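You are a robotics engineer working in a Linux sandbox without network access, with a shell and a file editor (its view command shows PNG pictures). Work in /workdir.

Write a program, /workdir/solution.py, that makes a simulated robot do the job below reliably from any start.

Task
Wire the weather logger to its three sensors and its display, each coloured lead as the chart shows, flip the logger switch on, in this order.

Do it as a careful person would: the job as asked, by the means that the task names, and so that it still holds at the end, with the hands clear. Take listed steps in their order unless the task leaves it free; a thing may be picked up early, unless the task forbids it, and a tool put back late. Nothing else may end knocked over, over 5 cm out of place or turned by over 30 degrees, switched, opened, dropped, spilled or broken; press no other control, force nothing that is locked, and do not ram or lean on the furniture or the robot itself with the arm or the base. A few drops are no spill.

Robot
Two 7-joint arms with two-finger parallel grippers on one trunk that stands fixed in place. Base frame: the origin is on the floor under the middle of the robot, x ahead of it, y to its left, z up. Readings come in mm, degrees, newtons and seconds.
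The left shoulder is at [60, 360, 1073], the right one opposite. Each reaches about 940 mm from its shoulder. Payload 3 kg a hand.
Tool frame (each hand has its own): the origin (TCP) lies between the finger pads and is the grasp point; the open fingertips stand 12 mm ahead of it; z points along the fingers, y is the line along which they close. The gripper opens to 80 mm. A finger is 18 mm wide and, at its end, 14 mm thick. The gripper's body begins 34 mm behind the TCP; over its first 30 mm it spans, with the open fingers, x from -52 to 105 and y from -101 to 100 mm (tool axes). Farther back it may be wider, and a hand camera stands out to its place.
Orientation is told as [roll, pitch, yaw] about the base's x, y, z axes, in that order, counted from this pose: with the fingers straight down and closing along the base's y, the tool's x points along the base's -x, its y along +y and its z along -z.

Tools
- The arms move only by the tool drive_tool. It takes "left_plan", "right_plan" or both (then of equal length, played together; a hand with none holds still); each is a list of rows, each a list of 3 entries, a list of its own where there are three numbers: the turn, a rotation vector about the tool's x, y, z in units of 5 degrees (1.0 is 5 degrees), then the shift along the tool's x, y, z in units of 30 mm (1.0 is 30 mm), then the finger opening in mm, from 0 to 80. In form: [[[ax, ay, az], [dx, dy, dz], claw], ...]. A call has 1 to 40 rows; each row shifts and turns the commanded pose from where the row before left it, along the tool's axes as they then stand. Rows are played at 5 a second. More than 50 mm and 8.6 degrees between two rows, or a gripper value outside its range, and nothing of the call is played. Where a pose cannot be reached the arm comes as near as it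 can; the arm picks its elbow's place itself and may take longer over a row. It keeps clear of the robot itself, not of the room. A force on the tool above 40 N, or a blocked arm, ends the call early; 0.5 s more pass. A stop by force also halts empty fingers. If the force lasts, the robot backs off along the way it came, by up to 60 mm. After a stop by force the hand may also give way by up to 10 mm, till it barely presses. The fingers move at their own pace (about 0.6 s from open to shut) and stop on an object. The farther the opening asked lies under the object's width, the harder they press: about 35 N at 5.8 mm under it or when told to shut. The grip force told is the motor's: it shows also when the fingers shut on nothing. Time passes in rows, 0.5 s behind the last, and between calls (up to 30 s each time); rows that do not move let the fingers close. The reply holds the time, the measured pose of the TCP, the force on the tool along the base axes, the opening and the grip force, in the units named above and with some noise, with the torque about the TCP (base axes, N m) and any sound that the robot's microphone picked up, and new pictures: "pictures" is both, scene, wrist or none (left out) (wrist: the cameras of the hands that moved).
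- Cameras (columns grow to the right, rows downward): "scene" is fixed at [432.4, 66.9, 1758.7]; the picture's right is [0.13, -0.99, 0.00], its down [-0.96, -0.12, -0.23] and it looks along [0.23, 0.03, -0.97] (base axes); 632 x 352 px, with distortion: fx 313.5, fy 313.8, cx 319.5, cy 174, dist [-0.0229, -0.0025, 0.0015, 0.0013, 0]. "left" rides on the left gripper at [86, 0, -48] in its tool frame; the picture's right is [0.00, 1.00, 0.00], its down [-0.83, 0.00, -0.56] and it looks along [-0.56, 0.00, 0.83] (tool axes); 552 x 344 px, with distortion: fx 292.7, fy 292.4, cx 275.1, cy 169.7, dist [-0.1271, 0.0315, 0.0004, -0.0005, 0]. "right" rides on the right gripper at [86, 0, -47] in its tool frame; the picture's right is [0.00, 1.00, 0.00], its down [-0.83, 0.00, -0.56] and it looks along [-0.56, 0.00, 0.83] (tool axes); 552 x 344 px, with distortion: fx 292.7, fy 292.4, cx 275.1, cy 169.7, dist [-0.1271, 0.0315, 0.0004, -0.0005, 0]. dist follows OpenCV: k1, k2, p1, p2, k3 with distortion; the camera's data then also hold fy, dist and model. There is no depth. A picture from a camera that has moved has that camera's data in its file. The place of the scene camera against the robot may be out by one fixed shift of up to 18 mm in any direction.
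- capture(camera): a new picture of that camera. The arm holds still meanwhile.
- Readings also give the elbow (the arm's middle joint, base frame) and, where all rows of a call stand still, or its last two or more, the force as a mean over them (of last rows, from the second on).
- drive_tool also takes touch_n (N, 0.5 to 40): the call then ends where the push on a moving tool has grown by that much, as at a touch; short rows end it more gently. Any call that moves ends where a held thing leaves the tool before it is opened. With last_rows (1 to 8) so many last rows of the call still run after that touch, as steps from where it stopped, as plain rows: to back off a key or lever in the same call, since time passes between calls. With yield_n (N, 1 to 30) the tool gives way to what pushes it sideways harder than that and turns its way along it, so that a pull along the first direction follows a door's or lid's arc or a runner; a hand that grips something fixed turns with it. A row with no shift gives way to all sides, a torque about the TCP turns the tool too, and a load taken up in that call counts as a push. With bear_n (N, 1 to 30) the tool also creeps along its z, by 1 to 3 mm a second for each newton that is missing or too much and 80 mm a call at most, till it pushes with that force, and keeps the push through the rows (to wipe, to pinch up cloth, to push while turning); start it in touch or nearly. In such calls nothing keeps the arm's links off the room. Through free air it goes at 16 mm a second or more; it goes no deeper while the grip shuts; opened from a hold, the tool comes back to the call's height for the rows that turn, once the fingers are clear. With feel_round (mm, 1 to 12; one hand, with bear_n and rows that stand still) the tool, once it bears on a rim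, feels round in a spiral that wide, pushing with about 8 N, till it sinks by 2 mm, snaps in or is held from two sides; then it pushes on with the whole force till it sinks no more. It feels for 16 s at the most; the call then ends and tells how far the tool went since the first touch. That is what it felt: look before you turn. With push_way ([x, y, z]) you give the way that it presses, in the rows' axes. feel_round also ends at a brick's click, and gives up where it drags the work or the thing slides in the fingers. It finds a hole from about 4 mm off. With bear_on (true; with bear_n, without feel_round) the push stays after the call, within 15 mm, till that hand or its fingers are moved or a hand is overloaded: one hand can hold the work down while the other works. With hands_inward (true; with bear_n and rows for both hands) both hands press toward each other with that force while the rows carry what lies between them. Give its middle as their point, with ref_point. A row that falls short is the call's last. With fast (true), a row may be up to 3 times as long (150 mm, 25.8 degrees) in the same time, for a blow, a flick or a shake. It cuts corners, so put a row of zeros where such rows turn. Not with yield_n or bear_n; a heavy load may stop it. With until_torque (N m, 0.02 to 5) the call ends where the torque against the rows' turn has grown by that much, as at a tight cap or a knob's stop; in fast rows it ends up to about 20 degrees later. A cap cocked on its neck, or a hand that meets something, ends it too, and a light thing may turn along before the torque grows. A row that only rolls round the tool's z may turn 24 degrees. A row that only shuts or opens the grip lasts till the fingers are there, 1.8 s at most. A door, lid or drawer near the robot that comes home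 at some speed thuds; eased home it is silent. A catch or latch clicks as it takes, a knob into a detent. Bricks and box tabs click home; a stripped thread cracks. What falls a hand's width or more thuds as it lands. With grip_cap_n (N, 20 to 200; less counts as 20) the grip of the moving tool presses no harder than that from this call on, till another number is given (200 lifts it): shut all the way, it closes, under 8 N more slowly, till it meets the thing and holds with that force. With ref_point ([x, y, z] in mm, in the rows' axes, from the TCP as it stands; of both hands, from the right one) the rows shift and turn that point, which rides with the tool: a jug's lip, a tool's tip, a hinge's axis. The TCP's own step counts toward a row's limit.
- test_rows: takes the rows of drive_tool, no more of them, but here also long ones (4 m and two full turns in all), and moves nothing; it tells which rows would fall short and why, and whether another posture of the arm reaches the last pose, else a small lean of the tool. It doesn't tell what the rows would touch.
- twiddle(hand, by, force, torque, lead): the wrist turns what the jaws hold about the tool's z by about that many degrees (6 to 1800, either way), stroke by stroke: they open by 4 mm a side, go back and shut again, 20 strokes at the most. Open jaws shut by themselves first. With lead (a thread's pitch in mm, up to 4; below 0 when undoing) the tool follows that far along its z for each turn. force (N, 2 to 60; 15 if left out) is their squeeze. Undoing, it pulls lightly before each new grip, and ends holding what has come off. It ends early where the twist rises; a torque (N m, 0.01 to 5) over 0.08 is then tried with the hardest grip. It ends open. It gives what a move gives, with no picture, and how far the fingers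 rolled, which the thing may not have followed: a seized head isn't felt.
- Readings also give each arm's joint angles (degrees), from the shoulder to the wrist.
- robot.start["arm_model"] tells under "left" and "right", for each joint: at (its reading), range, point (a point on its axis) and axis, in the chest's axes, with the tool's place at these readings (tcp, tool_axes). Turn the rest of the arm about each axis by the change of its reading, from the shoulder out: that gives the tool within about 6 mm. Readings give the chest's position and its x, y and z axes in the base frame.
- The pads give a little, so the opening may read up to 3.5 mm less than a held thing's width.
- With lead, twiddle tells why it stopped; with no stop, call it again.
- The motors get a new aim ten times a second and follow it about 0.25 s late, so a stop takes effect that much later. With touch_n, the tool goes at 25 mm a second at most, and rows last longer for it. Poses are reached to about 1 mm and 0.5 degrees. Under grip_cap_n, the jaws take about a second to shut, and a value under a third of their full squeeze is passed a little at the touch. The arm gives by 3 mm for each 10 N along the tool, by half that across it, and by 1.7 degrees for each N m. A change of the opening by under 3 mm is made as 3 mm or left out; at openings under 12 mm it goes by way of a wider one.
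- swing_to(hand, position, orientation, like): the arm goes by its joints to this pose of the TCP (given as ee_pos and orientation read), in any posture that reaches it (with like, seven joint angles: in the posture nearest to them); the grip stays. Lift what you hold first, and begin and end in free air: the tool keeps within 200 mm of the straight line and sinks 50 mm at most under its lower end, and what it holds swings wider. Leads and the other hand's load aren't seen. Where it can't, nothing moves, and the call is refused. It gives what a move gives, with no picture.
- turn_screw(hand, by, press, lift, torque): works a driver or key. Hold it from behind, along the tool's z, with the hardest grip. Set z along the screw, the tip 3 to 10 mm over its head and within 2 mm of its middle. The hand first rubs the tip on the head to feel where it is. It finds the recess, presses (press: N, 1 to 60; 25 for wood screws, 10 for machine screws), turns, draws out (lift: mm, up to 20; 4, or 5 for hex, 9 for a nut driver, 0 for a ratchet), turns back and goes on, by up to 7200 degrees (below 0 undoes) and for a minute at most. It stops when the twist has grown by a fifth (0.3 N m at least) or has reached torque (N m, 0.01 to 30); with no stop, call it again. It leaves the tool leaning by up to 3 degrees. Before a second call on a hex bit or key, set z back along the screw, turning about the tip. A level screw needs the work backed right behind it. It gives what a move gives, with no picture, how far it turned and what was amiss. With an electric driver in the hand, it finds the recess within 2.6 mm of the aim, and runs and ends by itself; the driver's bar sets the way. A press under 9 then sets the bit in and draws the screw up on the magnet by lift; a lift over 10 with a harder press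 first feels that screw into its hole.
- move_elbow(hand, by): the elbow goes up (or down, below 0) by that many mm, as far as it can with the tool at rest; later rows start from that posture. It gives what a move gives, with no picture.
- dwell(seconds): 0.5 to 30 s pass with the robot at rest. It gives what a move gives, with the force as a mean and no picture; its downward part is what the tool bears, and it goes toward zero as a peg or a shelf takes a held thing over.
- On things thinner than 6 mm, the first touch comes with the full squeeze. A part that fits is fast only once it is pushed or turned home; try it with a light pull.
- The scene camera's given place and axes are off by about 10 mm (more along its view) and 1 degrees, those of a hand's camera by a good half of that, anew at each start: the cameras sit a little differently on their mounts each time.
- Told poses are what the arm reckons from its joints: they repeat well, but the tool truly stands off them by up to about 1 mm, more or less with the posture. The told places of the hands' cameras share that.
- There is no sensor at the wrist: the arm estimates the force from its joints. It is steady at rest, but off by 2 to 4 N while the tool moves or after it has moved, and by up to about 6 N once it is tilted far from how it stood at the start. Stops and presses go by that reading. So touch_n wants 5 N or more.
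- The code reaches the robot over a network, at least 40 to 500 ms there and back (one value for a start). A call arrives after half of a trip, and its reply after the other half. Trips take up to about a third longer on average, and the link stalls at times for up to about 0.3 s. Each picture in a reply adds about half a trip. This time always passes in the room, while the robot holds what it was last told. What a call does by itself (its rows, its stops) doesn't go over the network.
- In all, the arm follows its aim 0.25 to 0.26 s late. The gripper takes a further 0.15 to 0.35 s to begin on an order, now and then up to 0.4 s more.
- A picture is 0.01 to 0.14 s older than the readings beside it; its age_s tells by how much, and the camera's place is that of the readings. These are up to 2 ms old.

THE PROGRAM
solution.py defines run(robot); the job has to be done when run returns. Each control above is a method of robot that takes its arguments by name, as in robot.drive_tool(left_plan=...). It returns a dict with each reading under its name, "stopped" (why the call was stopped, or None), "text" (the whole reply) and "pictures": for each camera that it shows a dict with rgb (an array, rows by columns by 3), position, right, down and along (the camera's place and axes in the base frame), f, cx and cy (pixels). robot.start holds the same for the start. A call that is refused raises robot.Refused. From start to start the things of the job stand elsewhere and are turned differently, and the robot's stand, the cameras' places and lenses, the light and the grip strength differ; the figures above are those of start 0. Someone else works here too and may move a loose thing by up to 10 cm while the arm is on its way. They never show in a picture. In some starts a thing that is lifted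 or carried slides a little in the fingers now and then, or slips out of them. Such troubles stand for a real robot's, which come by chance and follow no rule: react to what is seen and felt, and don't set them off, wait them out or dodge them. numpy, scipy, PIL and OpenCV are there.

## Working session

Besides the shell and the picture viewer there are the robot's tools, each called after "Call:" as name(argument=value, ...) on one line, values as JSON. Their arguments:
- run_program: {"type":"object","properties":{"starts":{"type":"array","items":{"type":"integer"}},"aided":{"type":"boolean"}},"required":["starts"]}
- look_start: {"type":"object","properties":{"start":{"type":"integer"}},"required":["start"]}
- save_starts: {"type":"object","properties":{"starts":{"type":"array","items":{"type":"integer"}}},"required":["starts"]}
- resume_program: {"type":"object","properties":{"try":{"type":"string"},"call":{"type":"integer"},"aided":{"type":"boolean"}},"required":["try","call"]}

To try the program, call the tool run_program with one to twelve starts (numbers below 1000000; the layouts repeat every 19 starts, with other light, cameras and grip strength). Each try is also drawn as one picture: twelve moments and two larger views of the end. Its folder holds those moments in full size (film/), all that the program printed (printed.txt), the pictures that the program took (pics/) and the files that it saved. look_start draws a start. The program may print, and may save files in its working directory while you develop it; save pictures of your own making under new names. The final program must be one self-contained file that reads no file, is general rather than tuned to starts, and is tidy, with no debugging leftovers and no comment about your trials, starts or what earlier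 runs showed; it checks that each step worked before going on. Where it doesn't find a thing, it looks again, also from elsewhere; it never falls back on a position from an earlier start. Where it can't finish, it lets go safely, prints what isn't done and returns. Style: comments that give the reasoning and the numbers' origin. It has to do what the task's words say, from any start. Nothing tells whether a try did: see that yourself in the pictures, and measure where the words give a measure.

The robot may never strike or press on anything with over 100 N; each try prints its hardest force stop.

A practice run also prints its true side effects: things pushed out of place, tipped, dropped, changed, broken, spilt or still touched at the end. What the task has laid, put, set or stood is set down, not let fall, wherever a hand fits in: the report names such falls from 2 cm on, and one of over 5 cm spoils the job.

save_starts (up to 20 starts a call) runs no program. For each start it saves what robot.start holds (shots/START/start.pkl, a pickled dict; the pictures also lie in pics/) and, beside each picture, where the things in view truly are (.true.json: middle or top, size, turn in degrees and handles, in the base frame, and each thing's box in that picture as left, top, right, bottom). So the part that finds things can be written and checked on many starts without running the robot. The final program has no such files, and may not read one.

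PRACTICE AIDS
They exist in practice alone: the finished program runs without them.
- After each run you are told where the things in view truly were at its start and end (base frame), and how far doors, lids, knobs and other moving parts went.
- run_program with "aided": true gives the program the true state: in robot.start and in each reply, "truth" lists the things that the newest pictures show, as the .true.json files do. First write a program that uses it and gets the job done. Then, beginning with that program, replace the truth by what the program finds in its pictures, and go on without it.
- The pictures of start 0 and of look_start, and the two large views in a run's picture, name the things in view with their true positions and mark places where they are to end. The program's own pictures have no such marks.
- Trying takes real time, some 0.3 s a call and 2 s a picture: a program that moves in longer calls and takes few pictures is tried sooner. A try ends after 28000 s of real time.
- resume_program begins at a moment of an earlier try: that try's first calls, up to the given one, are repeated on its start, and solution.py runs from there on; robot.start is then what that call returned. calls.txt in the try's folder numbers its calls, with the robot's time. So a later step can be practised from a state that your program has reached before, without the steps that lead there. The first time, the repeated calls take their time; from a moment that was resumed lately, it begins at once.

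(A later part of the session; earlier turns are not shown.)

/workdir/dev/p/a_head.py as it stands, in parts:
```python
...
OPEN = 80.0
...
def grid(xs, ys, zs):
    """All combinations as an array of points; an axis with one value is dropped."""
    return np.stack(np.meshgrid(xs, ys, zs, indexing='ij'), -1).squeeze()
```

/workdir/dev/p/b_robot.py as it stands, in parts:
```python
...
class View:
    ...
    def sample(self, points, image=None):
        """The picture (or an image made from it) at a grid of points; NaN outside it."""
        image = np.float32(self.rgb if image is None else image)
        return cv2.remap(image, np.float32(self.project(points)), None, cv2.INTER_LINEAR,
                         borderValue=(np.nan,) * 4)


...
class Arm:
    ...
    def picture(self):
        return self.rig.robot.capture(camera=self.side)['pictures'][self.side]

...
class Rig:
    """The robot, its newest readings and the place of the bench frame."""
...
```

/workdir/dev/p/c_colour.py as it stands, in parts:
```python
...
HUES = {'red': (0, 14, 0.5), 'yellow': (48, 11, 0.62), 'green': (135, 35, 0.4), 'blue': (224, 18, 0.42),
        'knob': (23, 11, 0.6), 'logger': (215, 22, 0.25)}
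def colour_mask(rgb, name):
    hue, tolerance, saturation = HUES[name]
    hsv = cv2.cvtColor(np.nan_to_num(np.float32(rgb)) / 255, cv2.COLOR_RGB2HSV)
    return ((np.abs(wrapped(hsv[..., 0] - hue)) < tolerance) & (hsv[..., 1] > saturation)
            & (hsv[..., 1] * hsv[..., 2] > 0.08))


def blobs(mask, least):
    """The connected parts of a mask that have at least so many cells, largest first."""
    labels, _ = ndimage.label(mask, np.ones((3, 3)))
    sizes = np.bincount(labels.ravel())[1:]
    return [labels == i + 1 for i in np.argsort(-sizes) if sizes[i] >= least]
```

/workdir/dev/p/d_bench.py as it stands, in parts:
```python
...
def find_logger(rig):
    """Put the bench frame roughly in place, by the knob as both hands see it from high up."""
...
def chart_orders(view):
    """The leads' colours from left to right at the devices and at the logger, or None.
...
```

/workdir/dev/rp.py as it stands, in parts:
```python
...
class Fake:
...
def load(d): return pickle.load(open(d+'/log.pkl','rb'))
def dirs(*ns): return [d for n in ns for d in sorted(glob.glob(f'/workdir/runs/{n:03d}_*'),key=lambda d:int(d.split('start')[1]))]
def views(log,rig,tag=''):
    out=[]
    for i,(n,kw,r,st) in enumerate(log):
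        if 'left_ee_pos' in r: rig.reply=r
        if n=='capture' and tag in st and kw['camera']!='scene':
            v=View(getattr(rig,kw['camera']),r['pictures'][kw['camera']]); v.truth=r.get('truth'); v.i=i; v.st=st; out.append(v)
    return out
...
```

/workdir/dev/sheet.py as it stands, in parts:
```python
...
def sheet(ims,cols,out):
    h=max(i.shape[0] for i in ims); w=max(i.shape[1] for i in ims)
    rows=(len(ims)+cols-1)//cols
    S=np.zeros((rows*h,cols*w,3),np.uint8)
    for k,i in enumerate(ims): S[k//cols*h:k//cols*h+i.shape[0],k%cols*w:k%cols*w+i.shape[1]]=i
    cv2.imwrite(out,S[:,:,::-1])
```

View /workdir/dev/a.png

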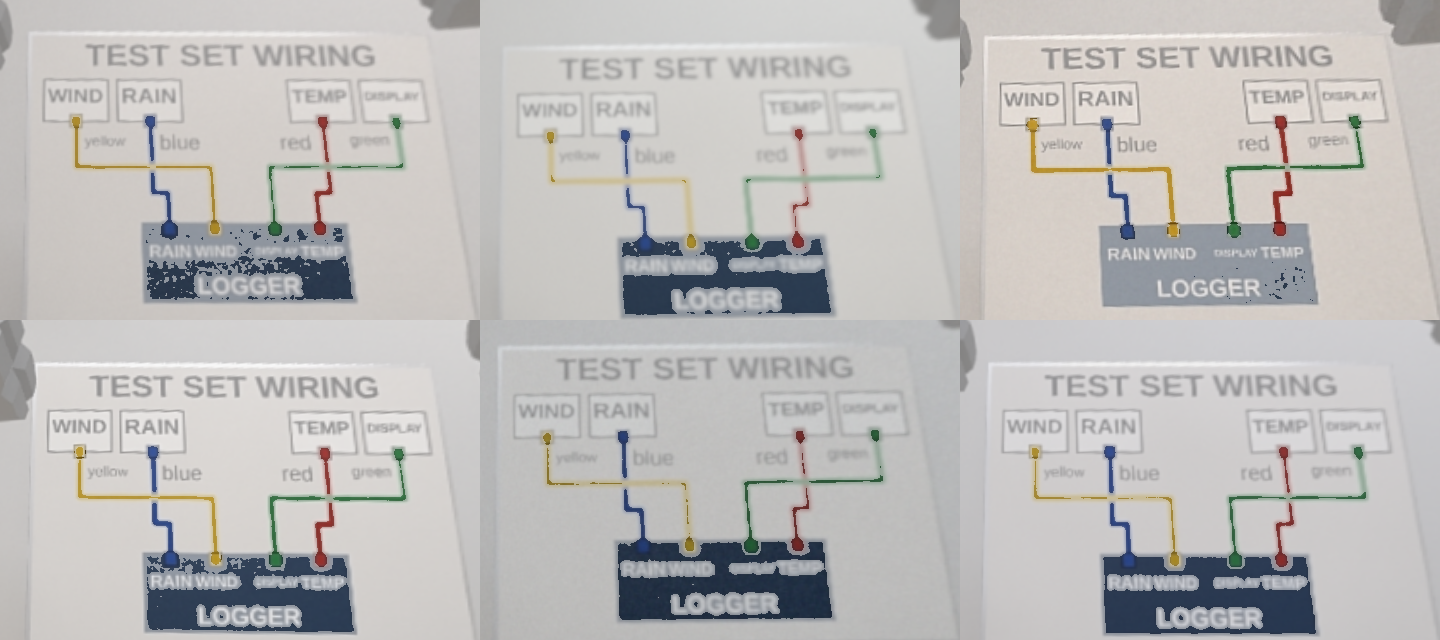

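```bash
cd /workdir; ls dev dev/p runs; wc -l dev/p/*
```

```text
dev:
H.py
a.png
b.png
base.py
cam0r.npy
e1.py
e2.py
e3.py
e4.py
e5.py
e6.py
geo.py
m0.png
m1.png
m2.png
m3.png
m4.png
mont.py
p
rp.py
sheet.py
show.py
tt.py
v1.py
v2.py
v3.py
v4.py
v5.py
v6.py
v7.py

dev/p:
a_head.py
b_robot.py
c_colour.py
d_bench.py

runs:
002_start0
003_start0
004_start1
005_start8
006_start27
007_start0
007_start10
007_start11
007_start12
007_start13
007_start16
007_start17
007_start2
007_start4
007_start6
   92 dev/p/a_head.py
  161 dev/p/b_robot.py
   22 dev/p/c_colour.py
  191 dev/p/d_bench.py
  466 total
```

```bash
cd /workdir; cat dev/p/a_head.py dev/p/b_robot.py dev/p/c_colour.py
```

```text
"""Wire the weather logger to its sensors and its display, then switch it on.

1. Find the logger, read the chart, and calibrate both hand cameras on the sockets and pads.
2. Lay the leads out in lanes, clear of the devices and of the loops that wired leads will make.
3. Take each plug, feel it into its socket and push it home: sensors first, then the display.
4. Check all eight plugs, slide the switch to ON and move the hands away.

Units are mm, degrees and newtons. Places are in the bench frame: its origin is on the table under
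the middle of the logger's front, x points into the devices, y along their row to the left, z up.
A hand pose is (x, y, z, lean, heading): the hand leans back from the heading that it points along.
Sizes of the hand, the plugs and the devices were measured in hand-camera pictures.
"""
from collections import namedtuple
from itertools import product

import cv2
import numpy as np
from scipy import ndimage
from scipy.optimize import least_squares
from scipy.spatial.transform import Rotation
from scipy.special import erf

# A plug is a coloured box with a metal nose in front and a tapered boot behind.
# hole is the half width and half height of its socket, or the radius of a round one.
Kind = namedtuple('Kind', 'width height nose hole')
KINDS = {'blue': Kind(14, 12, 13, (6.35, 4.4)), 'yellow': Kind(14, 12, 13, (6.35, 4.4)),
         'red': Kind(12, 12, 14, (1.9,)), 'green': Kind(16, 10, 9, (6.5, 2.65))}
BODY = 26.0
BOOT = 10.0
CORD_RADIUS = 2.0
LEAD_SPAN = 400.0       # between the plug bodies of a lead that lies nearly straight

PORTS_Y = (75.0, 25.0, -25.0, -75.0)            # the logger's sockets, left to right
DEVICES_Y = (232.0, 150.0, -150.0, -232.0)      # wind, rain, temperature, display; refined by sight
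SOCKET_Z = 45.0
SOCKET_RIM = 0.95
BOX_TOP = 75.0                                  # height of the logger and of the devices' boxes
KNOB_OFF = np.array([27.0, -42.5, 85.0])        # middle of the switch's knob, a 16 mm cube
KNOB_TRAVEL = 22.0                              # to the right, where the lid reads ON

OPEN = 80.0
SIDES = {'left': 1, 'right': -1}


class Trouble(Exception):
    """A step did not work; the message says which."""


# ---------------------------------------------------------------- geometry

def transform(axes, origin):
    matrix = np.eye(4)
    matrix[:3, :3], matrix[:3, 3] = axes, origin
    return matrix


def apply(matrix, points):
    return np.asarray(points, float) @ matrix[:3, :3].T + matrix[:3, 3]


def turn(order, angles):
    return Rotation.from_euler(order, angles, degrees=True).as_matrix()


FINGERS_DOWN = np.diag([-1.0, 1.0, -1.0])


def tool_matrix(pose):
    return transform(turn('yz', [-pose[3], pose[4]]) @ FINGERS_DOWN, pose[:3])


def direction(heading):
    return np.array([np.cos(np.radians(heading)), np.sin(np.radians(heading))])


def heading_of(vector):
    return np.degrees(np.arctan2(vector[1], vector[0]))


def wrapped(angle):
    return (angle + 180.0) % 360.0 - 180.0


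def shifted(pose, x=0.0, y=0.0, z=0.0):
    return np.asarray(pose, float) + [x, y, z, 0.0, 0.0]


def grid(xs, ys, zs):
    """All combinations as an array of points; an axis with one value is dropped."""
    return np.stack(np.meshgrid(xs, ys, zs, indexing='ij'), -1).squeeze()


# ---------------------------------------------------------------- arms and cameras

FAST, CARRY, SLOW = 36.0, 16.0, 4.0     # mm a row, at five rows a second
GUARD_N = 15.0                          # well over the 2 to 4 N by which the force reading wanders


class View:
    """A hand camera's picture, placed by the current calibration."""

    def __init__(self, arm, picture):
        self.arm, self.rgb, self.opening = arm, picture['rgb'], arm.opening
        self.tool_in_base = camera_matrix(picture) @ np.linalg.inv(arm.told_mount)
        self.lens = np.array([[picture['f'], 0, picture['cx']],
                              [0, picture.get('fy', picture['f']), picture['cy']], [0, 0, 1]])
        self.distortion = np.array(picture.get('dist', np.zeros(5)), float)

    @property
    def tool(self):
        return np.linalg.inv(self.arm.rig.frame) @ self.tool_in_base

    @property
    def camera(self):
        return self.tool @ self.arm.mount

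    def project(self, points):
        seen = apply(np.linalg.inv(self.camera), points)
        depth = np.maximum(seen[..., 2], 1.0)
        x, y = np.clip(seen[..., 0] / depth, -3, 3), np.clip(seen[..., 1] / depth, -3, 3)
        k1, k2, p1, p2, k3 = self.distortion
        r2 = x * x + y * y
        radial = 1 + r2 * (k1 + r2 * (k2 + r2 * k3))
        bent = np.stack([x * radial + 2 * p1 * x * y + p2 * (r2 + 2 * x * x),
                         y * radial + 2 * p2 * x * y + p1 * (r2 + 2 * y * y)], -1)
        return bent * np.diag(self.lens)[:2] + self.lens[:2, 2]

    def ray(self, pixel):
        flat = cv2.undistortPoints(np.array([[pixel]], float), self.lens, self.distortion)[0, 0]
        ray = self.camera[:3, :3] @ [*flat, 1.0]
        return ray / np.linalg.norm(ray)

    def sample(self, points, image=None):
        """The picture (or an image made from it) at a grid of points; NaN outside it."""
        image = np.float32(self.rgb if image is None else image)
        return cv2.remap(image, np.float32(self.project(points)), None, cv2.INTER_LINEAR,
                         borderValue=(np.nan,) * 4)


def camera_matrix(picture):
    axes = np.array([picture['right'], picture['down'], picture['along']], float).T
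    return transform(Rotation.from_matrix(axes).as_matrix(), picture['position'])


class Arm:
    """One arm with its hand and camera."""

    def __init__(self, rig, side):
        self.rig, self.side, self.sign = rig, side, SIDES[side]
        self.claw = OPEN
        picture = rig.reply['pictures'].get(side) or self.picture()
        self.told_mount = np.linalg.inv(self.tool) @ camera_matrix(picture)
        self.mount = self.told_mount

    @property
    def tool(self):
        reply = self.rig.reply
        axes = turn('xyz', reply[self.side + '_orientation']) @ FINGERS_DOWN
        return np.linalg.inv(self.rig.frame) @ transform(axes, reply[self.side + '_ee_pos'])

    @property
    def pose(self):
        tool = self.tool
        _, pitch, yaw = Rotation.from_matrix(tool[:3, :3] @ FINGERS_DOWN).as_euler('xyz', degrees=True)
        return np.array([*tool[:3, 3], -pitch, yaw])

    @property
    def opening(self):
        return self.rig.reply[self.side + '_opening']

    @property
    def force(self):
        return self.rig.frame[:3, :3].T @ self.rig.reply[self.side + '_ft_force']

    def picture(self):
        return self.rig.robot.capture(camera=self.side)['pictures'][self.side]

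    def look(self):
        return View(self, self.picture())

    def rows(self, poses, pace=FAST):
        """Rows that lead from where the hand stands through the poses."""
        rows, before = [], self.tool
        for pose in steps([self.pose, *poses], pace):
            after = tool_matrix(pose)
            step = np.linalg.inv(before) @ after
            twist = Rotation.from_matrix(step[:3, :3]).as_rotvec(degrees=True)
            rows.append([(twist / 5).tolist(), (step[:3, 3] / 30).tolist(), self.claw])
            before = after
        return rows

    def still(self, count):
        return [[[0, 0, 0], [0, 0, 0], self.claw]] * count

    def is_at(self, pose):
        off = self.pose - pose
        return np.linalg.norm(off[:3]) < 3.0 and np.abs(off[3:]).max() < 3.0

    def move(self, *poses, pace=FAST, **options):
        """Go through the poses; tells whether the last was reached."""
        self.rig.drive({self: self.rows(poses, pace)}, **options)
        return not self.rig.reply['stopped'] and self.is_at(poses[-1])

    def settle(self, pose, within=0.3):
        """Creep onto a pose: a single move lands up to 1 mm off, and full corrections overshoot."""
        for _ in range(4):
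            off = pose - self.pose
            if np.linalg.norm(off[:3]) < within:
                break
            self.move(self.pose + 0.7 * off)

    def grip(self, opening):
        self.claw = float(opening)
        self.rig.drive({self: self.still(2)})
        return self.opening


def steps(poses, pace):
    """Poses along straight legs, at most pace mm and 7 degrees apart (a row may turn 8.6)."""
    result = []
    for start, end in zip(poses, poses[1:]):
        leg = np.asarray(end, float) - start
        count = int(np.ceil(max(np.linalg.norm(leg[:3]) / pace, np.linalg.norm(leg[3:]) / 7.0, 1)))
        result += [start + leg * (i + 1) / count for i in range(count)]
    return result


class Rig:
    """The robot, its newest readings and the place of the bench frame."""

    def __init__(self, robot):
        self.robot, self.reply, self.frame = robot, robot.start, np.eye(4)
        self.arms = self.left, self.right = Arm(self, 'left'), Arm(self, 'right')

    def drive(self, plans, **options):
        """Play the arms' rows together, 40 to a call, and a still row for the arms to come to rest."""
        length = max(map(len, plans.values())) + 1
        plans = {arm.side + '_plan': rows + arm.still(length - len(rows)) for arm, rows in plans.items()}
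        for first in range(0, length, 40):
            part = {name: rows[first:first + 40] for name, rows in plans.items()}
            self.reply = self.robot.drive_tool(**part, **options)
            if self.reply['stopped']:
                break

    def move_both(self, left_pose, right_pose):
        self.drive({self.left: self.left.rows([left_pose]), self.right: self.right.rows([right_pose])})

    def look_both(self, x, y, z, lean, toe_in=0.0, apart=270.0):
        """A picture from each hand. The hands are 205 mm wide, so 270 mm apart they are clear."""
        self.move_both((x, y + apart / 2, z, lean, -toe_in), (x, y - apart / 2, z, lean, toe_in))
        return [arm.look() for arm in self.arms]


# ---------------------------------------------------------------- colours

# Hue (degrees), its tolerance and the least saturation. The wood has a hue near 30 and stays
# under 0.6 in saturation; the logger's blue is duller than the lead's.
HUES = {'red': (0, 14, 0.5), 'yellow': (48, 11, 0.62), 'green': (135, 35, 0.4), 'blue': (224, 18, 0.42),
        'knob': (23, 11, 0.6), 'logger': (215, 22, 0.25)}


def colour_mask(rgb, name):
    hue, tolerance, saturation = HUES[name]
    hsv = cv2.cvtColor(np.nan_to_num(np.float32(rgb)) / 255, cv2.COLOR_RGB2HSV)
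    return ((np.abs(wrapped(hsv[..., 0] - hue)) < tolerance) & (hsv[..., 1] > saturation)
            & (hsv[..., 1] * hsv[..., 2] > 0.08))


def blobs(mask, least):
    """The connected parts of a mask that have at least so many cells, largest first."""
    labels, _ = ndimage.label(mask, np.ones((3, 3)))
    sizes = np.bincount(labels.ravel())[1:]
    return [labels == i + 1 for i in np.argsort(-sizes) if sizes[i] >= least]
```

```bash
cd /workdir; cat dev/p/d_bench.py dev/e6.py dev/H.py dev/rp.py dev/sheet.py dev/v7.py
```

```text
# ---------------------------------------------------------------- finding and calibrating the bench

# The lower outer corner of a pad's camera-side face in the tool frame; y counts from the pad's inner face.
PAD_CORNER = np.array([9.0, 9.3, 10.0])


def knob_pixel(view):
    """The switch's knob is the orange patch with the logger's blue round it."""
    logger = colour_mask(view.rgb, 'logger')
    for blob in blobs(ndimage.binary_opening(colour_mask(view.rgb, 'knob')), 30)[:12]:
        ring = ndimage.binary_dilation(blob, iterations=8) & ~ndimage.binary_dilation(blob, iterations=2)
        if logger[ring].mean() > 0.35:
            return np.argwhere(blob).mean(0)[::-1]
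    return None


def find_logger(rig):
    """Put the bench frame roughly in place, by the knob as both hands see it from high up."""
    rig.frame = np.eye(4)
    for x, y, lean in ((450, 0, 10), (500, 120, 10), (500, -120, 10), (420, 0, -15), (520, 0, 25)):
        views = rig.look_both(x, y, 1070, lean, apart=340)
        pixels = [knob_pixel(view) for view in views]
        if any(pixel is None for pixel in pixels):
            continue
        across = [np.eye(3) - np.outer(v.ray(p), v.ray(p)) for v, p in zip(views, pixels)]
        eyes = [view.camera[:3, 3] for view in views]
        knob = np.linalg.solve(sum(across), sum(a @ eye for a, eye in zip(across, eyes)))
        if np.linalg.norm(across[0] @ (knob - eyes[0])) < 15:
            rig.frame = transform(np.eye(3), knob - KNOB_OFF)
            return
    raise Trouble('the logger was not found')


def chart_orders(view):
    """The leads' colours from left to right at the devices and at the logger, or None.

    The chart stands behind the devices and shows them as they stand: each coloured line runs
    from a device at the top down to a port of the logger.
    """
    sheet = view.sample(grid([220], np.arange(300, -300, -1.0), np.arange(200, 520.0)))
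    sheet = sheet.transpose(1, 0, 2)        # rows count upward, columns to the right
    masks = {}
    for colour in KINDS:
        parts = blobs(colour_mask(sheet, colour), 120)
        if not parts:
            return None
        masks[colour] = np.any(parts, 0)
    # The logger is drawn in blue too, so the other three lines tell where the lines end.
    heights = [np.flatnonzero(mask.any(1)) for colour, mask in masks.items() if colour != 'blue']
    low, high = int(np.median([h[0] for h in heights])), int(np.median([h[-1] for h in heights]))
    orders = []
    for band in (slice(high - 25, high - 8), slice(low + 20, low + 30)):
        columns = {colour: np.nonzero(mask[band])[1] for colour, mask in masks.items()}
        if any(len(c) < 15 or c.std() > 10 for c in columns.values()):
            return None
        orders.append(sorted(columns, key=lambda colour: np.median(columns[colour])))
    return orders


def read_chart(rig):
    """For each colour, the nominal places of its device's socket and of its port."""
    readings = []
    for x, z, lean in ((-170, 330, 55), (-220, 350, 55), (-130, 360, 52), (-190, 400, 45)):
        for view in rig.look_both(x, 0, z, lean, toe_in=15, apart=290):
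            orders = chart_orders(view)
            if orders and orders in readings:       # two pictures have to agree
                devices, ports = orders
                return {colour: np.array([[0, y, SOCKET_Z], [0, PORTS_Y[ports.index(colour)], SOCKET_Z]])
                        for colour, y in zip(devices, DEVICES_Y)}
            readings.append(orders)
    raise Trouble('the chart could not be read')


def socket_shapes(hole, y, z, blur):
    """A socket's opening and the opening with its rim, as soft masks."""
    def shape(grown):
        if len(hole) == 1:
            return 0.5 + 0.5 * erf((hole[0] + grown - np.hypot(y, z)) / blur)
        return ((1 + erf((hole[0] + grown - np.abs(y)) / blur))
                * (1 + erf((hole[1] + grown - np.abs(z)) / blur)) / 4)
    return shape(0.0), shape(SOCKET_RIM)


def socket_scores(view, place, hole, reach, cell):
    """For a socket at each offset within reach of a place: the share of the patch that it explains."""
    half = np.round((np.array([hole[0], hole[-1]]) + 4.0) / cell).astype(int)
    span = half + int(round(reach / cell))
    patch = view.sample(place + grid([0], *(np.arange(-n, n + 1) * cell for n in span)))
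    y, z = np.meshgrid(*(np.arange(-n, n + 1) * cell for n in half), indexing='ij')
    shapes = [np.ones(y.size)] + [s.ravel() for s in socket_shapes(hole, y, z, 0.7)]
    mean, *kernels = np.float32(np.linalg.qr(np.array(shapes).T)[0].T.reshape(3, *y.shape))

    def match(image, kernel):
        return cv2.matchTemplate(np.float32(image), np.ascontiguousarray(kernel), cv2.TM_CCORR)

    hidden = match(np.isnan(patch[..., 0]), np.ones_like(mean)) > 0.5
    planes = np.nan_to_num(patch - 100).transpose(2, 0, 1)
    explained = sum(match(plane, kernel) ** 2 for plane in planes for kernel in kernels)
    total = sum(match(plane ** 2, np.ones_like(mean)) - match(plane, mean) ** 2 for plane in planes)
    return np.where(hidden, 0.0, explained / (total + 20.0 * y.size))     # 20: plain patches score nothing


def find_socket(view, place, hole, reach):
    """Where on its face the socket near a place shows, or None."""
    cell = 0.2
    scores = socket_scores(view, place, hole, reach, cell)
    best = np.array(np.unravel_index(scores.argmax(), scores.shape))
    if scores.max() < 0.55 or best.min() == 0 or best.max() == len(scores) - 1:
        return None
    return place + [0, *(best - len(scores) // 2) * cell]


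def align_roughly(rig, views, sockets):
    """Shift the bench frame till the row of sockets lies on what the pictures show.

    Gives each picture's own remaining offset, as the cameras are not calibrated yet.
    """
    cell, trials = 0.5, []
    for x in np.arange(-21, 22, 3.0):
        maps = [sum(ndimage.maximum_filter(socket_scores(view, place + [x, 0, 0], hole, 25, cell), 5) ** 2
                    for place, hole in sockets) for view in views]
        offsets = [[0, *(np.array(np.unravel_index(m.argmax(), m.shape)) - len(m) // 2) * cell] for m in maps]
        trials.append((sum(m.max() for m in maps), x, np.array(offsets)))
    _, x, offsets = max(trials, key=lambda trial: trial[0])
    common = np.median(offsets, 0)
    rig.frame = rig.frame @ transform(np.eye(3), common + [x, 0, 0])
    return offsets - common


def pad_corners(view):
    """Pairs of a pad's corner in the tool frame and its pixel: dark against finger and table."""
    cell, pairs = 0.1, []
    offsets = np.arange(-220, 221) * cell
    for side in (1, -1):
        corner = (PAD_CORNER + [0, view.opening / 2, 0]) * [1, side, 1]
        grey = view.sample(apply(view.tool, corner + grid([0], side * offsets, offsets))).mean(-1)
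        grey = np.nan_to_num(grey, nan=np.nanmedian(grey))
        # Steps in brightness across the outer edge and across the lower edge, each averaged
        # over the length of its edge that lies next to the corner.
        outward = np.roll(ndimage.uniform_filter1d(ndimage.gaussian_filter1d(grey, 4, 0, order=1), 90, 1), 55, 1)
        downward = np.roll(ndimage.uniform_filter1d(ndimage.gaussian_filter1d(grey, 4, 1, order=1), 60, 0), 40, 0)
        inside = np.roll(ndimage.uniform_filter(grey, (60, 90)), (40, 55), (0, 1))
        scores = (np.minimum(outward, downward) / (inside + 10))[100:-100, 100:-100]
        i, j = np.add(np.unravel_index(scores.argmax(), scores.shape), 100)
        i, j = i - 6 + outward[i - 6:i + 7, j].argmax(), j - 6 + downward[i, j - 6:j + 7].argmax()
        if scores.max() > 0.02:
            pairs.append((corner, view.project(apply(view.tool, corner + [0, side * offsets[i], offsets[j]]))))
    return pairs


def adjust(rig, sockets, sightings, pads):
    """Fit the bench frame and both cameras' mounts to the sockets and pads seen."""
    frame = rig.frame

    def misfit(values):
        rig.frame = frame @ transform(turn('z', values[3]), values[:3])
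        for arm, change in zip(rig.arms, values[4:].reshape(2, 6)):
            arm.mount = arm.told_mount @ transform(turn('xyz', change[3:]), change[:3])
        errors = [view.project(sockets[i][0]) - pixel for view, i, pixel in sightings]
        errors += [2 * (view.project(apply(view.tool, corner)) - pixel) for view, corner, pixel in pads]
        # The mounts are told to about 6 mm and 0.6 degrees, the sightings good to about 0.4 px.
        return np.concatenate(errors + [0.4 * values[4:] / np.tile([6, 6, 6, 0.6, 0.6, 0.6], 2)])

    fit = least_squares(misfit, np.zeros(16), loss='soft_l1', f_scale=0.7)
    return np.median(np.abs(misfit(fit.x)))


def calibrate(rig, wiring):
    """Place the bench frame and the hand cameras to about half a millimetre."""
    sockets = [(place, KINDS[colour].hole) for colour, places in wiring.items() for place in places]
    views, pads = [], []
    for nudge in (0, 20, -20):
        for x, y, z in ((-150, 0, 160), (-100, 130, 125), (-100, -130, 125)):
            views += rig.look_both(x - abs(nudge), y + nudge, z, 32)
        offsets = align_roughly(rig, views, sockets)
        for x, y in ((-330, 40), (-350, 70)):       # the pads against the bare near part of the table
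            pads += [(view, *pair) for view in rig.look_both(x + nudge, y, 100, -22) for pair in pad_corners(view)]
        error = np.inf
        for reach in (5.0, 2.5):
            found = [(view, i, find_socket(view, place + offset, hole, reach))
                     for view, offset in zip(views, offsets) for i, (place, hole) in enumerate(sockets)]
            sightings = [(view, i, view.project(place)) for view, i, place in found if place is not None]
            if any(sum(view.arm is arm for view, *_ in seen) < least
                   for arm in rig.arms for seen, least in ((sightings, 8), (pads, 3))):
                break
            error, offsets = adjust(rig, sockets, sightings, pads), 0 * offsets
        if error < 0.6:
            return
    raise Trouble('the sockets could not be measured')


def run(robot):
    rig=Rig(robot)
    find_logger(rig); a=rig.frame[:3,3].round(1)
    w=read_chart(rig)
    try: calibrate(rig,w)
    except Trouble as e: print(e)
    print(a,rig.frame[:3,3].round(1),round(heading_of(rig.frame[:2,0]),2),{c:v[:,1].tolist() for c,v in w.items()})
    for arm in rig.arms: arm.claw=0.
    rig.look_both(-250,30,260,-15)


# ======== dev harness
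import pickle as _pk, time as _tm
class _Log:
    def __init__(s, robot):
        s._r = robot; s.start = robot.start; s.Refused = robot.Refused; s.log = [('start', {}, s._slim(robot.start), '')]
    def _slim(s, r):
        r = dict(r); r.pop('arm_model', None); return r
    def __getattr__(s, name):
        def f(**kw):
            import sys
            fr = sys._getframe(1); st = []
            while fr and fr.f_code.co_name != 'run': st.append(fr.f_code.co_name); fr = fr.f_back
            r = getattr(s._r, name)(**kw); s.log.append((name, kw, s._slim(r), '/'.join(st[::-1]))); return r
        return f
_run = run
def run(robot):
    global LOG
    LOG = _Log(robot); t0 = _tm.time()
    try: _run(LOG)
    finally:
        _pk.dump(LOG.log, open('log.pkl', 'wb'))
"""offline helpers: load solution parts + logs"""
import glob,pickle,sys,numpy as np,cv2
from sheet import sheet
exec(''.join(open(f).read() for f in sorted(glob.glob('/workdir/dev/p/*.py'))))
class Fake:
    Refused=Exception
    def __init__(s,log): s.log=log; s.start=log[0][2]; s.i=0
    def __getattr__(s,name):
        def f(**kw):
            s.i+=1
            while s.log[s.i][0]!=name: s.i+=1
            return s.log[s.i][2]
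        return f
def load(d): return pickle.load(open(d+'/log.pkl','rb'))
def dirs(*ns): return [d for n in ns for d in sorted(glob.glob(f'/workdir/runs/{n:03d}_*'),key=lambda d:int(d.split('start')[1]))]
def views(log,rig,tag=''):
    out=[]
    for i,(n,kw,r,st) in enumerate(log):
        if 'left_ee_pos' in r: rig.reply=r
        if n=='capture' and tag in st and kw['camera']!='scene':
            v=View(getattr(rig,kw['camera']),r['pictures'][kw['camera']]); v.truth=r.get('truth'); v.i=i; v.st=st; out.append(v)
    return out
def true_frame(d):
    import json
    s=int(d.split('start')[1])%19
    sw=[t for t in json.load(open(f'/workdir/shots/{s}/pics/000_scene.true.json'))['things'] if 'switch' in t['name']][0]['centre']
    return transform(np.eye(3),[sw[0]-27,sw[1]+42.5,730])
def up(v): return np.ascontiguousarray(v.rgb[::-1,::-1])
import sys,pickle,numpy as np,cv2
def sheet(ims,cols,out):
    h=max(i.shape[0] for i in ims); w=max(i.shape[1] for i in ims)
    rows=(len(ims)+cols-1)//cols
    S=np.zeros((rows*h,cols*w,3),np.uint8)
    for k,i in enumerate(ims): S[k//cols*h:k//cols*h+i.shape[0],k%cols*w:k%cols*w+i.shape[1]]=i
    cv2.imwrite(out,S[:,:,::-1])
from rp import *
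ims=[]
for d in dirs(7):
    log=load(d); rig=Rig(Fake(log)); find_logger(rig); V=views(log,rig,'read_chart')
    print(d[-8:],[int(chart_orders(v) is not None) for v in V])
    for v in V[:1]:
        s=v.sample(grid([220], np.arange(300, -300, -1.0), np.arange(200, 520.0))).transpose(1,0,2)[::-1]
        m=np.any([colour_mask(s,c) for c in KINDS],0); s=np.nan_to_num(s).astype(np.uint8); s[~m]=s[~m]//2+120
        ims.append(s[:,60:540])
sheet(ims[:6],3,'dev/a.png')
```

```bash
cd /workdir; cat > dev/v7.py <<'E'
from rp import *
ims=[]
for d in dirs(7):
    log=load(d); rig=Rig(Fake(log)); find_logger(rig); V=views(log,rig,'read_chart')
    print(d[-8:],[int(chart_orders(v) is not None) for v in V])
    for v in V[:1]:
        s=v.sample(grid([220], np.arange(300, -300, -1.0), np.arange(200, 520.0))).transpose(1,0,2)[::-1]
        s=np.nan_to_num(s).astype(np.uint8)
        ims.append(s[:,60:540])
sheet(ims[:9],3,'dev/a.png')
E
python3 dev/v7.py
```

```text
7_start0 [0, 0, 0, 0, 0, 0, 0, 0]
7_start2 [0, 0, 0, 0, 0, 1, 0, 0]
7_start4 [1, 0, 1, 0]
7_start6 [1, 0, 0, 0, 1, 0]
_start10 [0, 0, 0, 0, 0, 0, 0, 0]
_start11 [0, 0, 0, 0, 0, 0, 0, 0]
_start12 [1, 0, 1, 0]
_start13 [1, 0, 1, 0]
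_start16 [0, 0, 0, 0, 0, 0, 0, 0]
_start17 [0, 0, 0, 0, 0, 0, 0, 0]
```

View /workdir/dev/a.png

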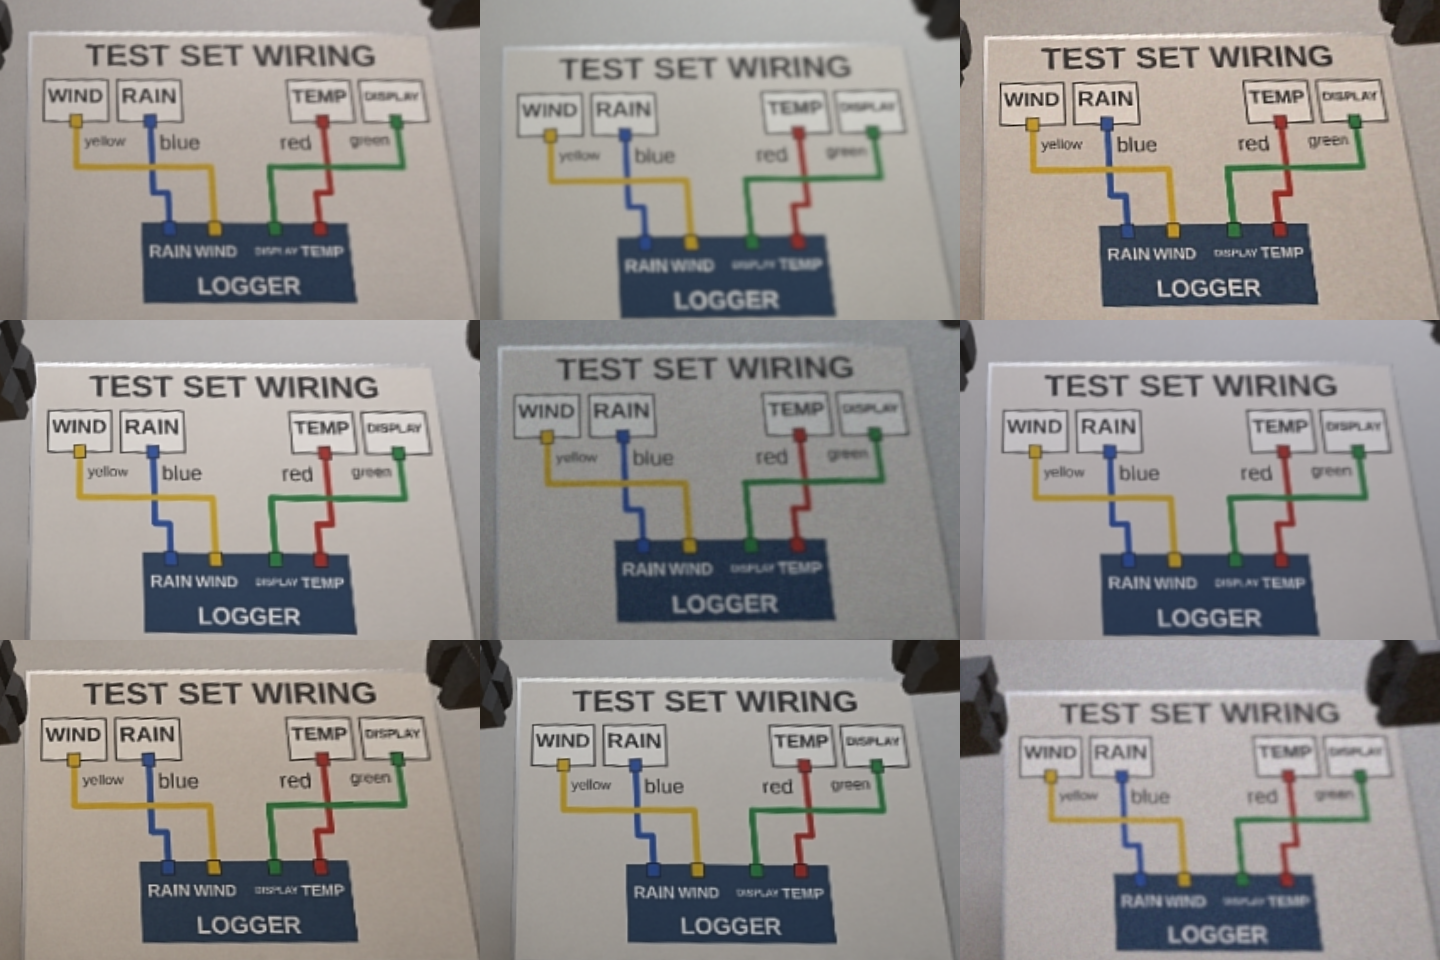

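```bash
cd /workdir; python3 - <<'E'
import re
p='dev/p/b_robot.py'; s=open(p).read()
s=s.replace("self.arm, self.rgb, self.opening = arm, picture['rgb'], arm.opening","self.arm, self.raw, self.opening = arm, picture['rgb'], arm.opening")
s=s.replace('''    @property
    def tool(self):
        return np.linalg.inv(self.arm.rig.frame) @ self.tool_in_base
''','''    @property
    def rgb(self):
        return np.float32(self.raw / self.arm.tint)

    @property
    def tool(self):
        return np.linalg.inv(self.arm.rig.frame) @ self.tool_in_base
''')
s=s.replace("        self.claw = OPEN\n","        self.claw, self.tint = OPEN, np.ones(3)\n")
open(p,'w').write(s)
p='dev/p/c_colour.py'; s=open(p).read()
s=s.replace('''def colour_mask(rgb, name):
    hue, tolerance, saturation = HUES[name]
''','''def colour_mask(rgb, name, saturation=None):
    hue, tolerance, usual = HUES[name]
    saturation = saturation or usual
''')
open(p,'w').write(s)
p='dev/p/d_bench.py'; s=open(p).read()
s=s.replace('''def chart_orders(view):''','''def chart_sheet(view):
    """The space behind the devices, face on: rows count upward, columns to the right.

    Most of it is the chart's white paper, which also gives the camera's colour cast.
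    """
    points = grid([220], np.arange(300, -300, -1.0), np.arange(200, 520.0)).transpose(1, 0, 2)
    paper = np.nanmedian(view.sample(points[:, 100:-100], view.raw), (0, 1))
    view.arm.tint = paper / paper.mean()
    return view.sample(points)


def chart_orders(sheet):''')
s=s.replace('''    sheet = view.sample(grid([220], np.arange(300, -300, -1.0), np.arange(200, 520.0)))
    sheet = sheet.transpose(1, 0, 2)        # rows count upward, columns to the right
''','')
s=s.replace("parts = blobs(colour_mask(sheet, colour), 120)","parts = blobs(colour_mask(sheet, colour, saturation=0.25), 120)     # thin lines blur pale")
s=s.replace("orders = chart_orders(view)","orders = chart_orders(chart_sheet(view))")
open(p,'w').write(s)
p='dev/rp.py'; s=open(p).read()
s=s.replace("np.ascontiguousarray(v.rgb[::-1,::-1])","np.ascontiguousarray(np.clip(v.rgb,0,255).astype(np.uint8)[::-1,::-1])")
open(p,'w').write(s)
E
cat > dev/v7.py <<'E'
from rp import *
ims=[]
for d in dirs(7):
    log=load(d); rig=Rig(Fake(log)); find_logger(rig); V=views(log,rig,'read_chart')
    o=[];t=[]
    for v in V:
        r=chart_orders(chart_sheet(v)); o.append(''.join(c[0] for x in r for c in x) if r else '-'); t.append(v.arm.tint.round(2))
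    print(d[-8:],o,*t[:4])
E
python3 dev/v7.py
```

```text
7_start0 ['ybrgbygr', 'ybrgbygr', 'ybrgbygr', 'ybrgbygr', 'ybrgbygr', 'ybrgbygr', 'ybrgbygr', 'ybrgbygr'] [1.05 1.   0.95] [1.04 0.99 0.97] [1.05 1.   0.95] [1.04 0.99 0.97]
7_start2 ['ybrgbygr', 'ybrgbygr', 'ybrgbygr', 'ybrgbygr', 'ybrgbygr', 'ybrgbygr', 'ybrgbygr', 'ybrgbygr'] [1.02 1.01 0.97] [1.1  0.99 0.9 ] [1.02 1.01 0.97] [1.1  0.99 0.9 ]
7_start4 ['ybrgbygr', 'ybrgbygr', 'ybrgbygr', 'ybrgbygr'] [1.08 0.99 0.92] [1.03 1.   0.97] [1.08 1.   0.92] [1.03 1.   0.97]
7_start6 ['ybrgbygr', 'ybrgbygr', 'ybrgbygr', 'ybrgbygr', 'ybrgbygr', 'ybrgbygr'] [1.03 1.   0.97] [1.03 1.   0.98] [1.03 1.   0.97] [1.02 1.   0.98]
_start10 ['ybrgbygr', 'ybrgbygr', 'ybrgbygr', 'ybrgbygr', 'ybrgbygr', 'ybrgbygr', 'ybrgbygr', 'ybrgbygr'] [1.01 1.   0.99] [1.01 0.99 1.  ] [1.01 1.   0.99] [1.01 0.98 1.  ]
_start11 ['ybrgbygr', 'ybrgbygr', 'ybrgbygr', 'ybrgbygr', 'ybrgbygr', 'ybrgbygr', 'ybrgbygr', 'ybrgbygr'] [1.02 0.99 0.99] [1.   0.98 1.01] [1.02 0.99 0.99] [1.   0.98 1.01]
_start12 ['ybrgbygr', 'ybrgbygr', 'ybrgbygr', 'ybrgbygr'] [1.08 1.   0.92] [1.04 1.   0.96] [1.07 1.   0.92] [1.04 1.   0.96]
_start13 ['ybrgbygr', 'ybrgbygr', 'ybrgbygr', 'ybrgbygr'] [1.02 1.   0.98] [1.01 0.99 1.  ] [1.02 1.   0.98] [1.01 0.99 1.  ]
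_start16 ['ybrgbygr', 'ybrgbygr', 'ybrgbygr', 'ybrgbygr', 'ybrgbygr', 'ybrgbygr', 'ybrgbygr', 'ybrgbygr'] [1.02 0.99 0.99] [1.03 0.99 0.98] [1.02 0.99 0.99] [1.03 0.99 0.98]
_start17 ['ybrgbygr', 'ybrgbygr', 'ybrgbygr', 'ybrgbygr', 'ybrgbygr', 'ybrgbygr', 'ybrgbygr', 'ybrgbygr'] [1.04 1.01 0.95] [1.03 1.01 0.96] [1.04 1.01 0.95] [1.03 1.01 0.96]
```

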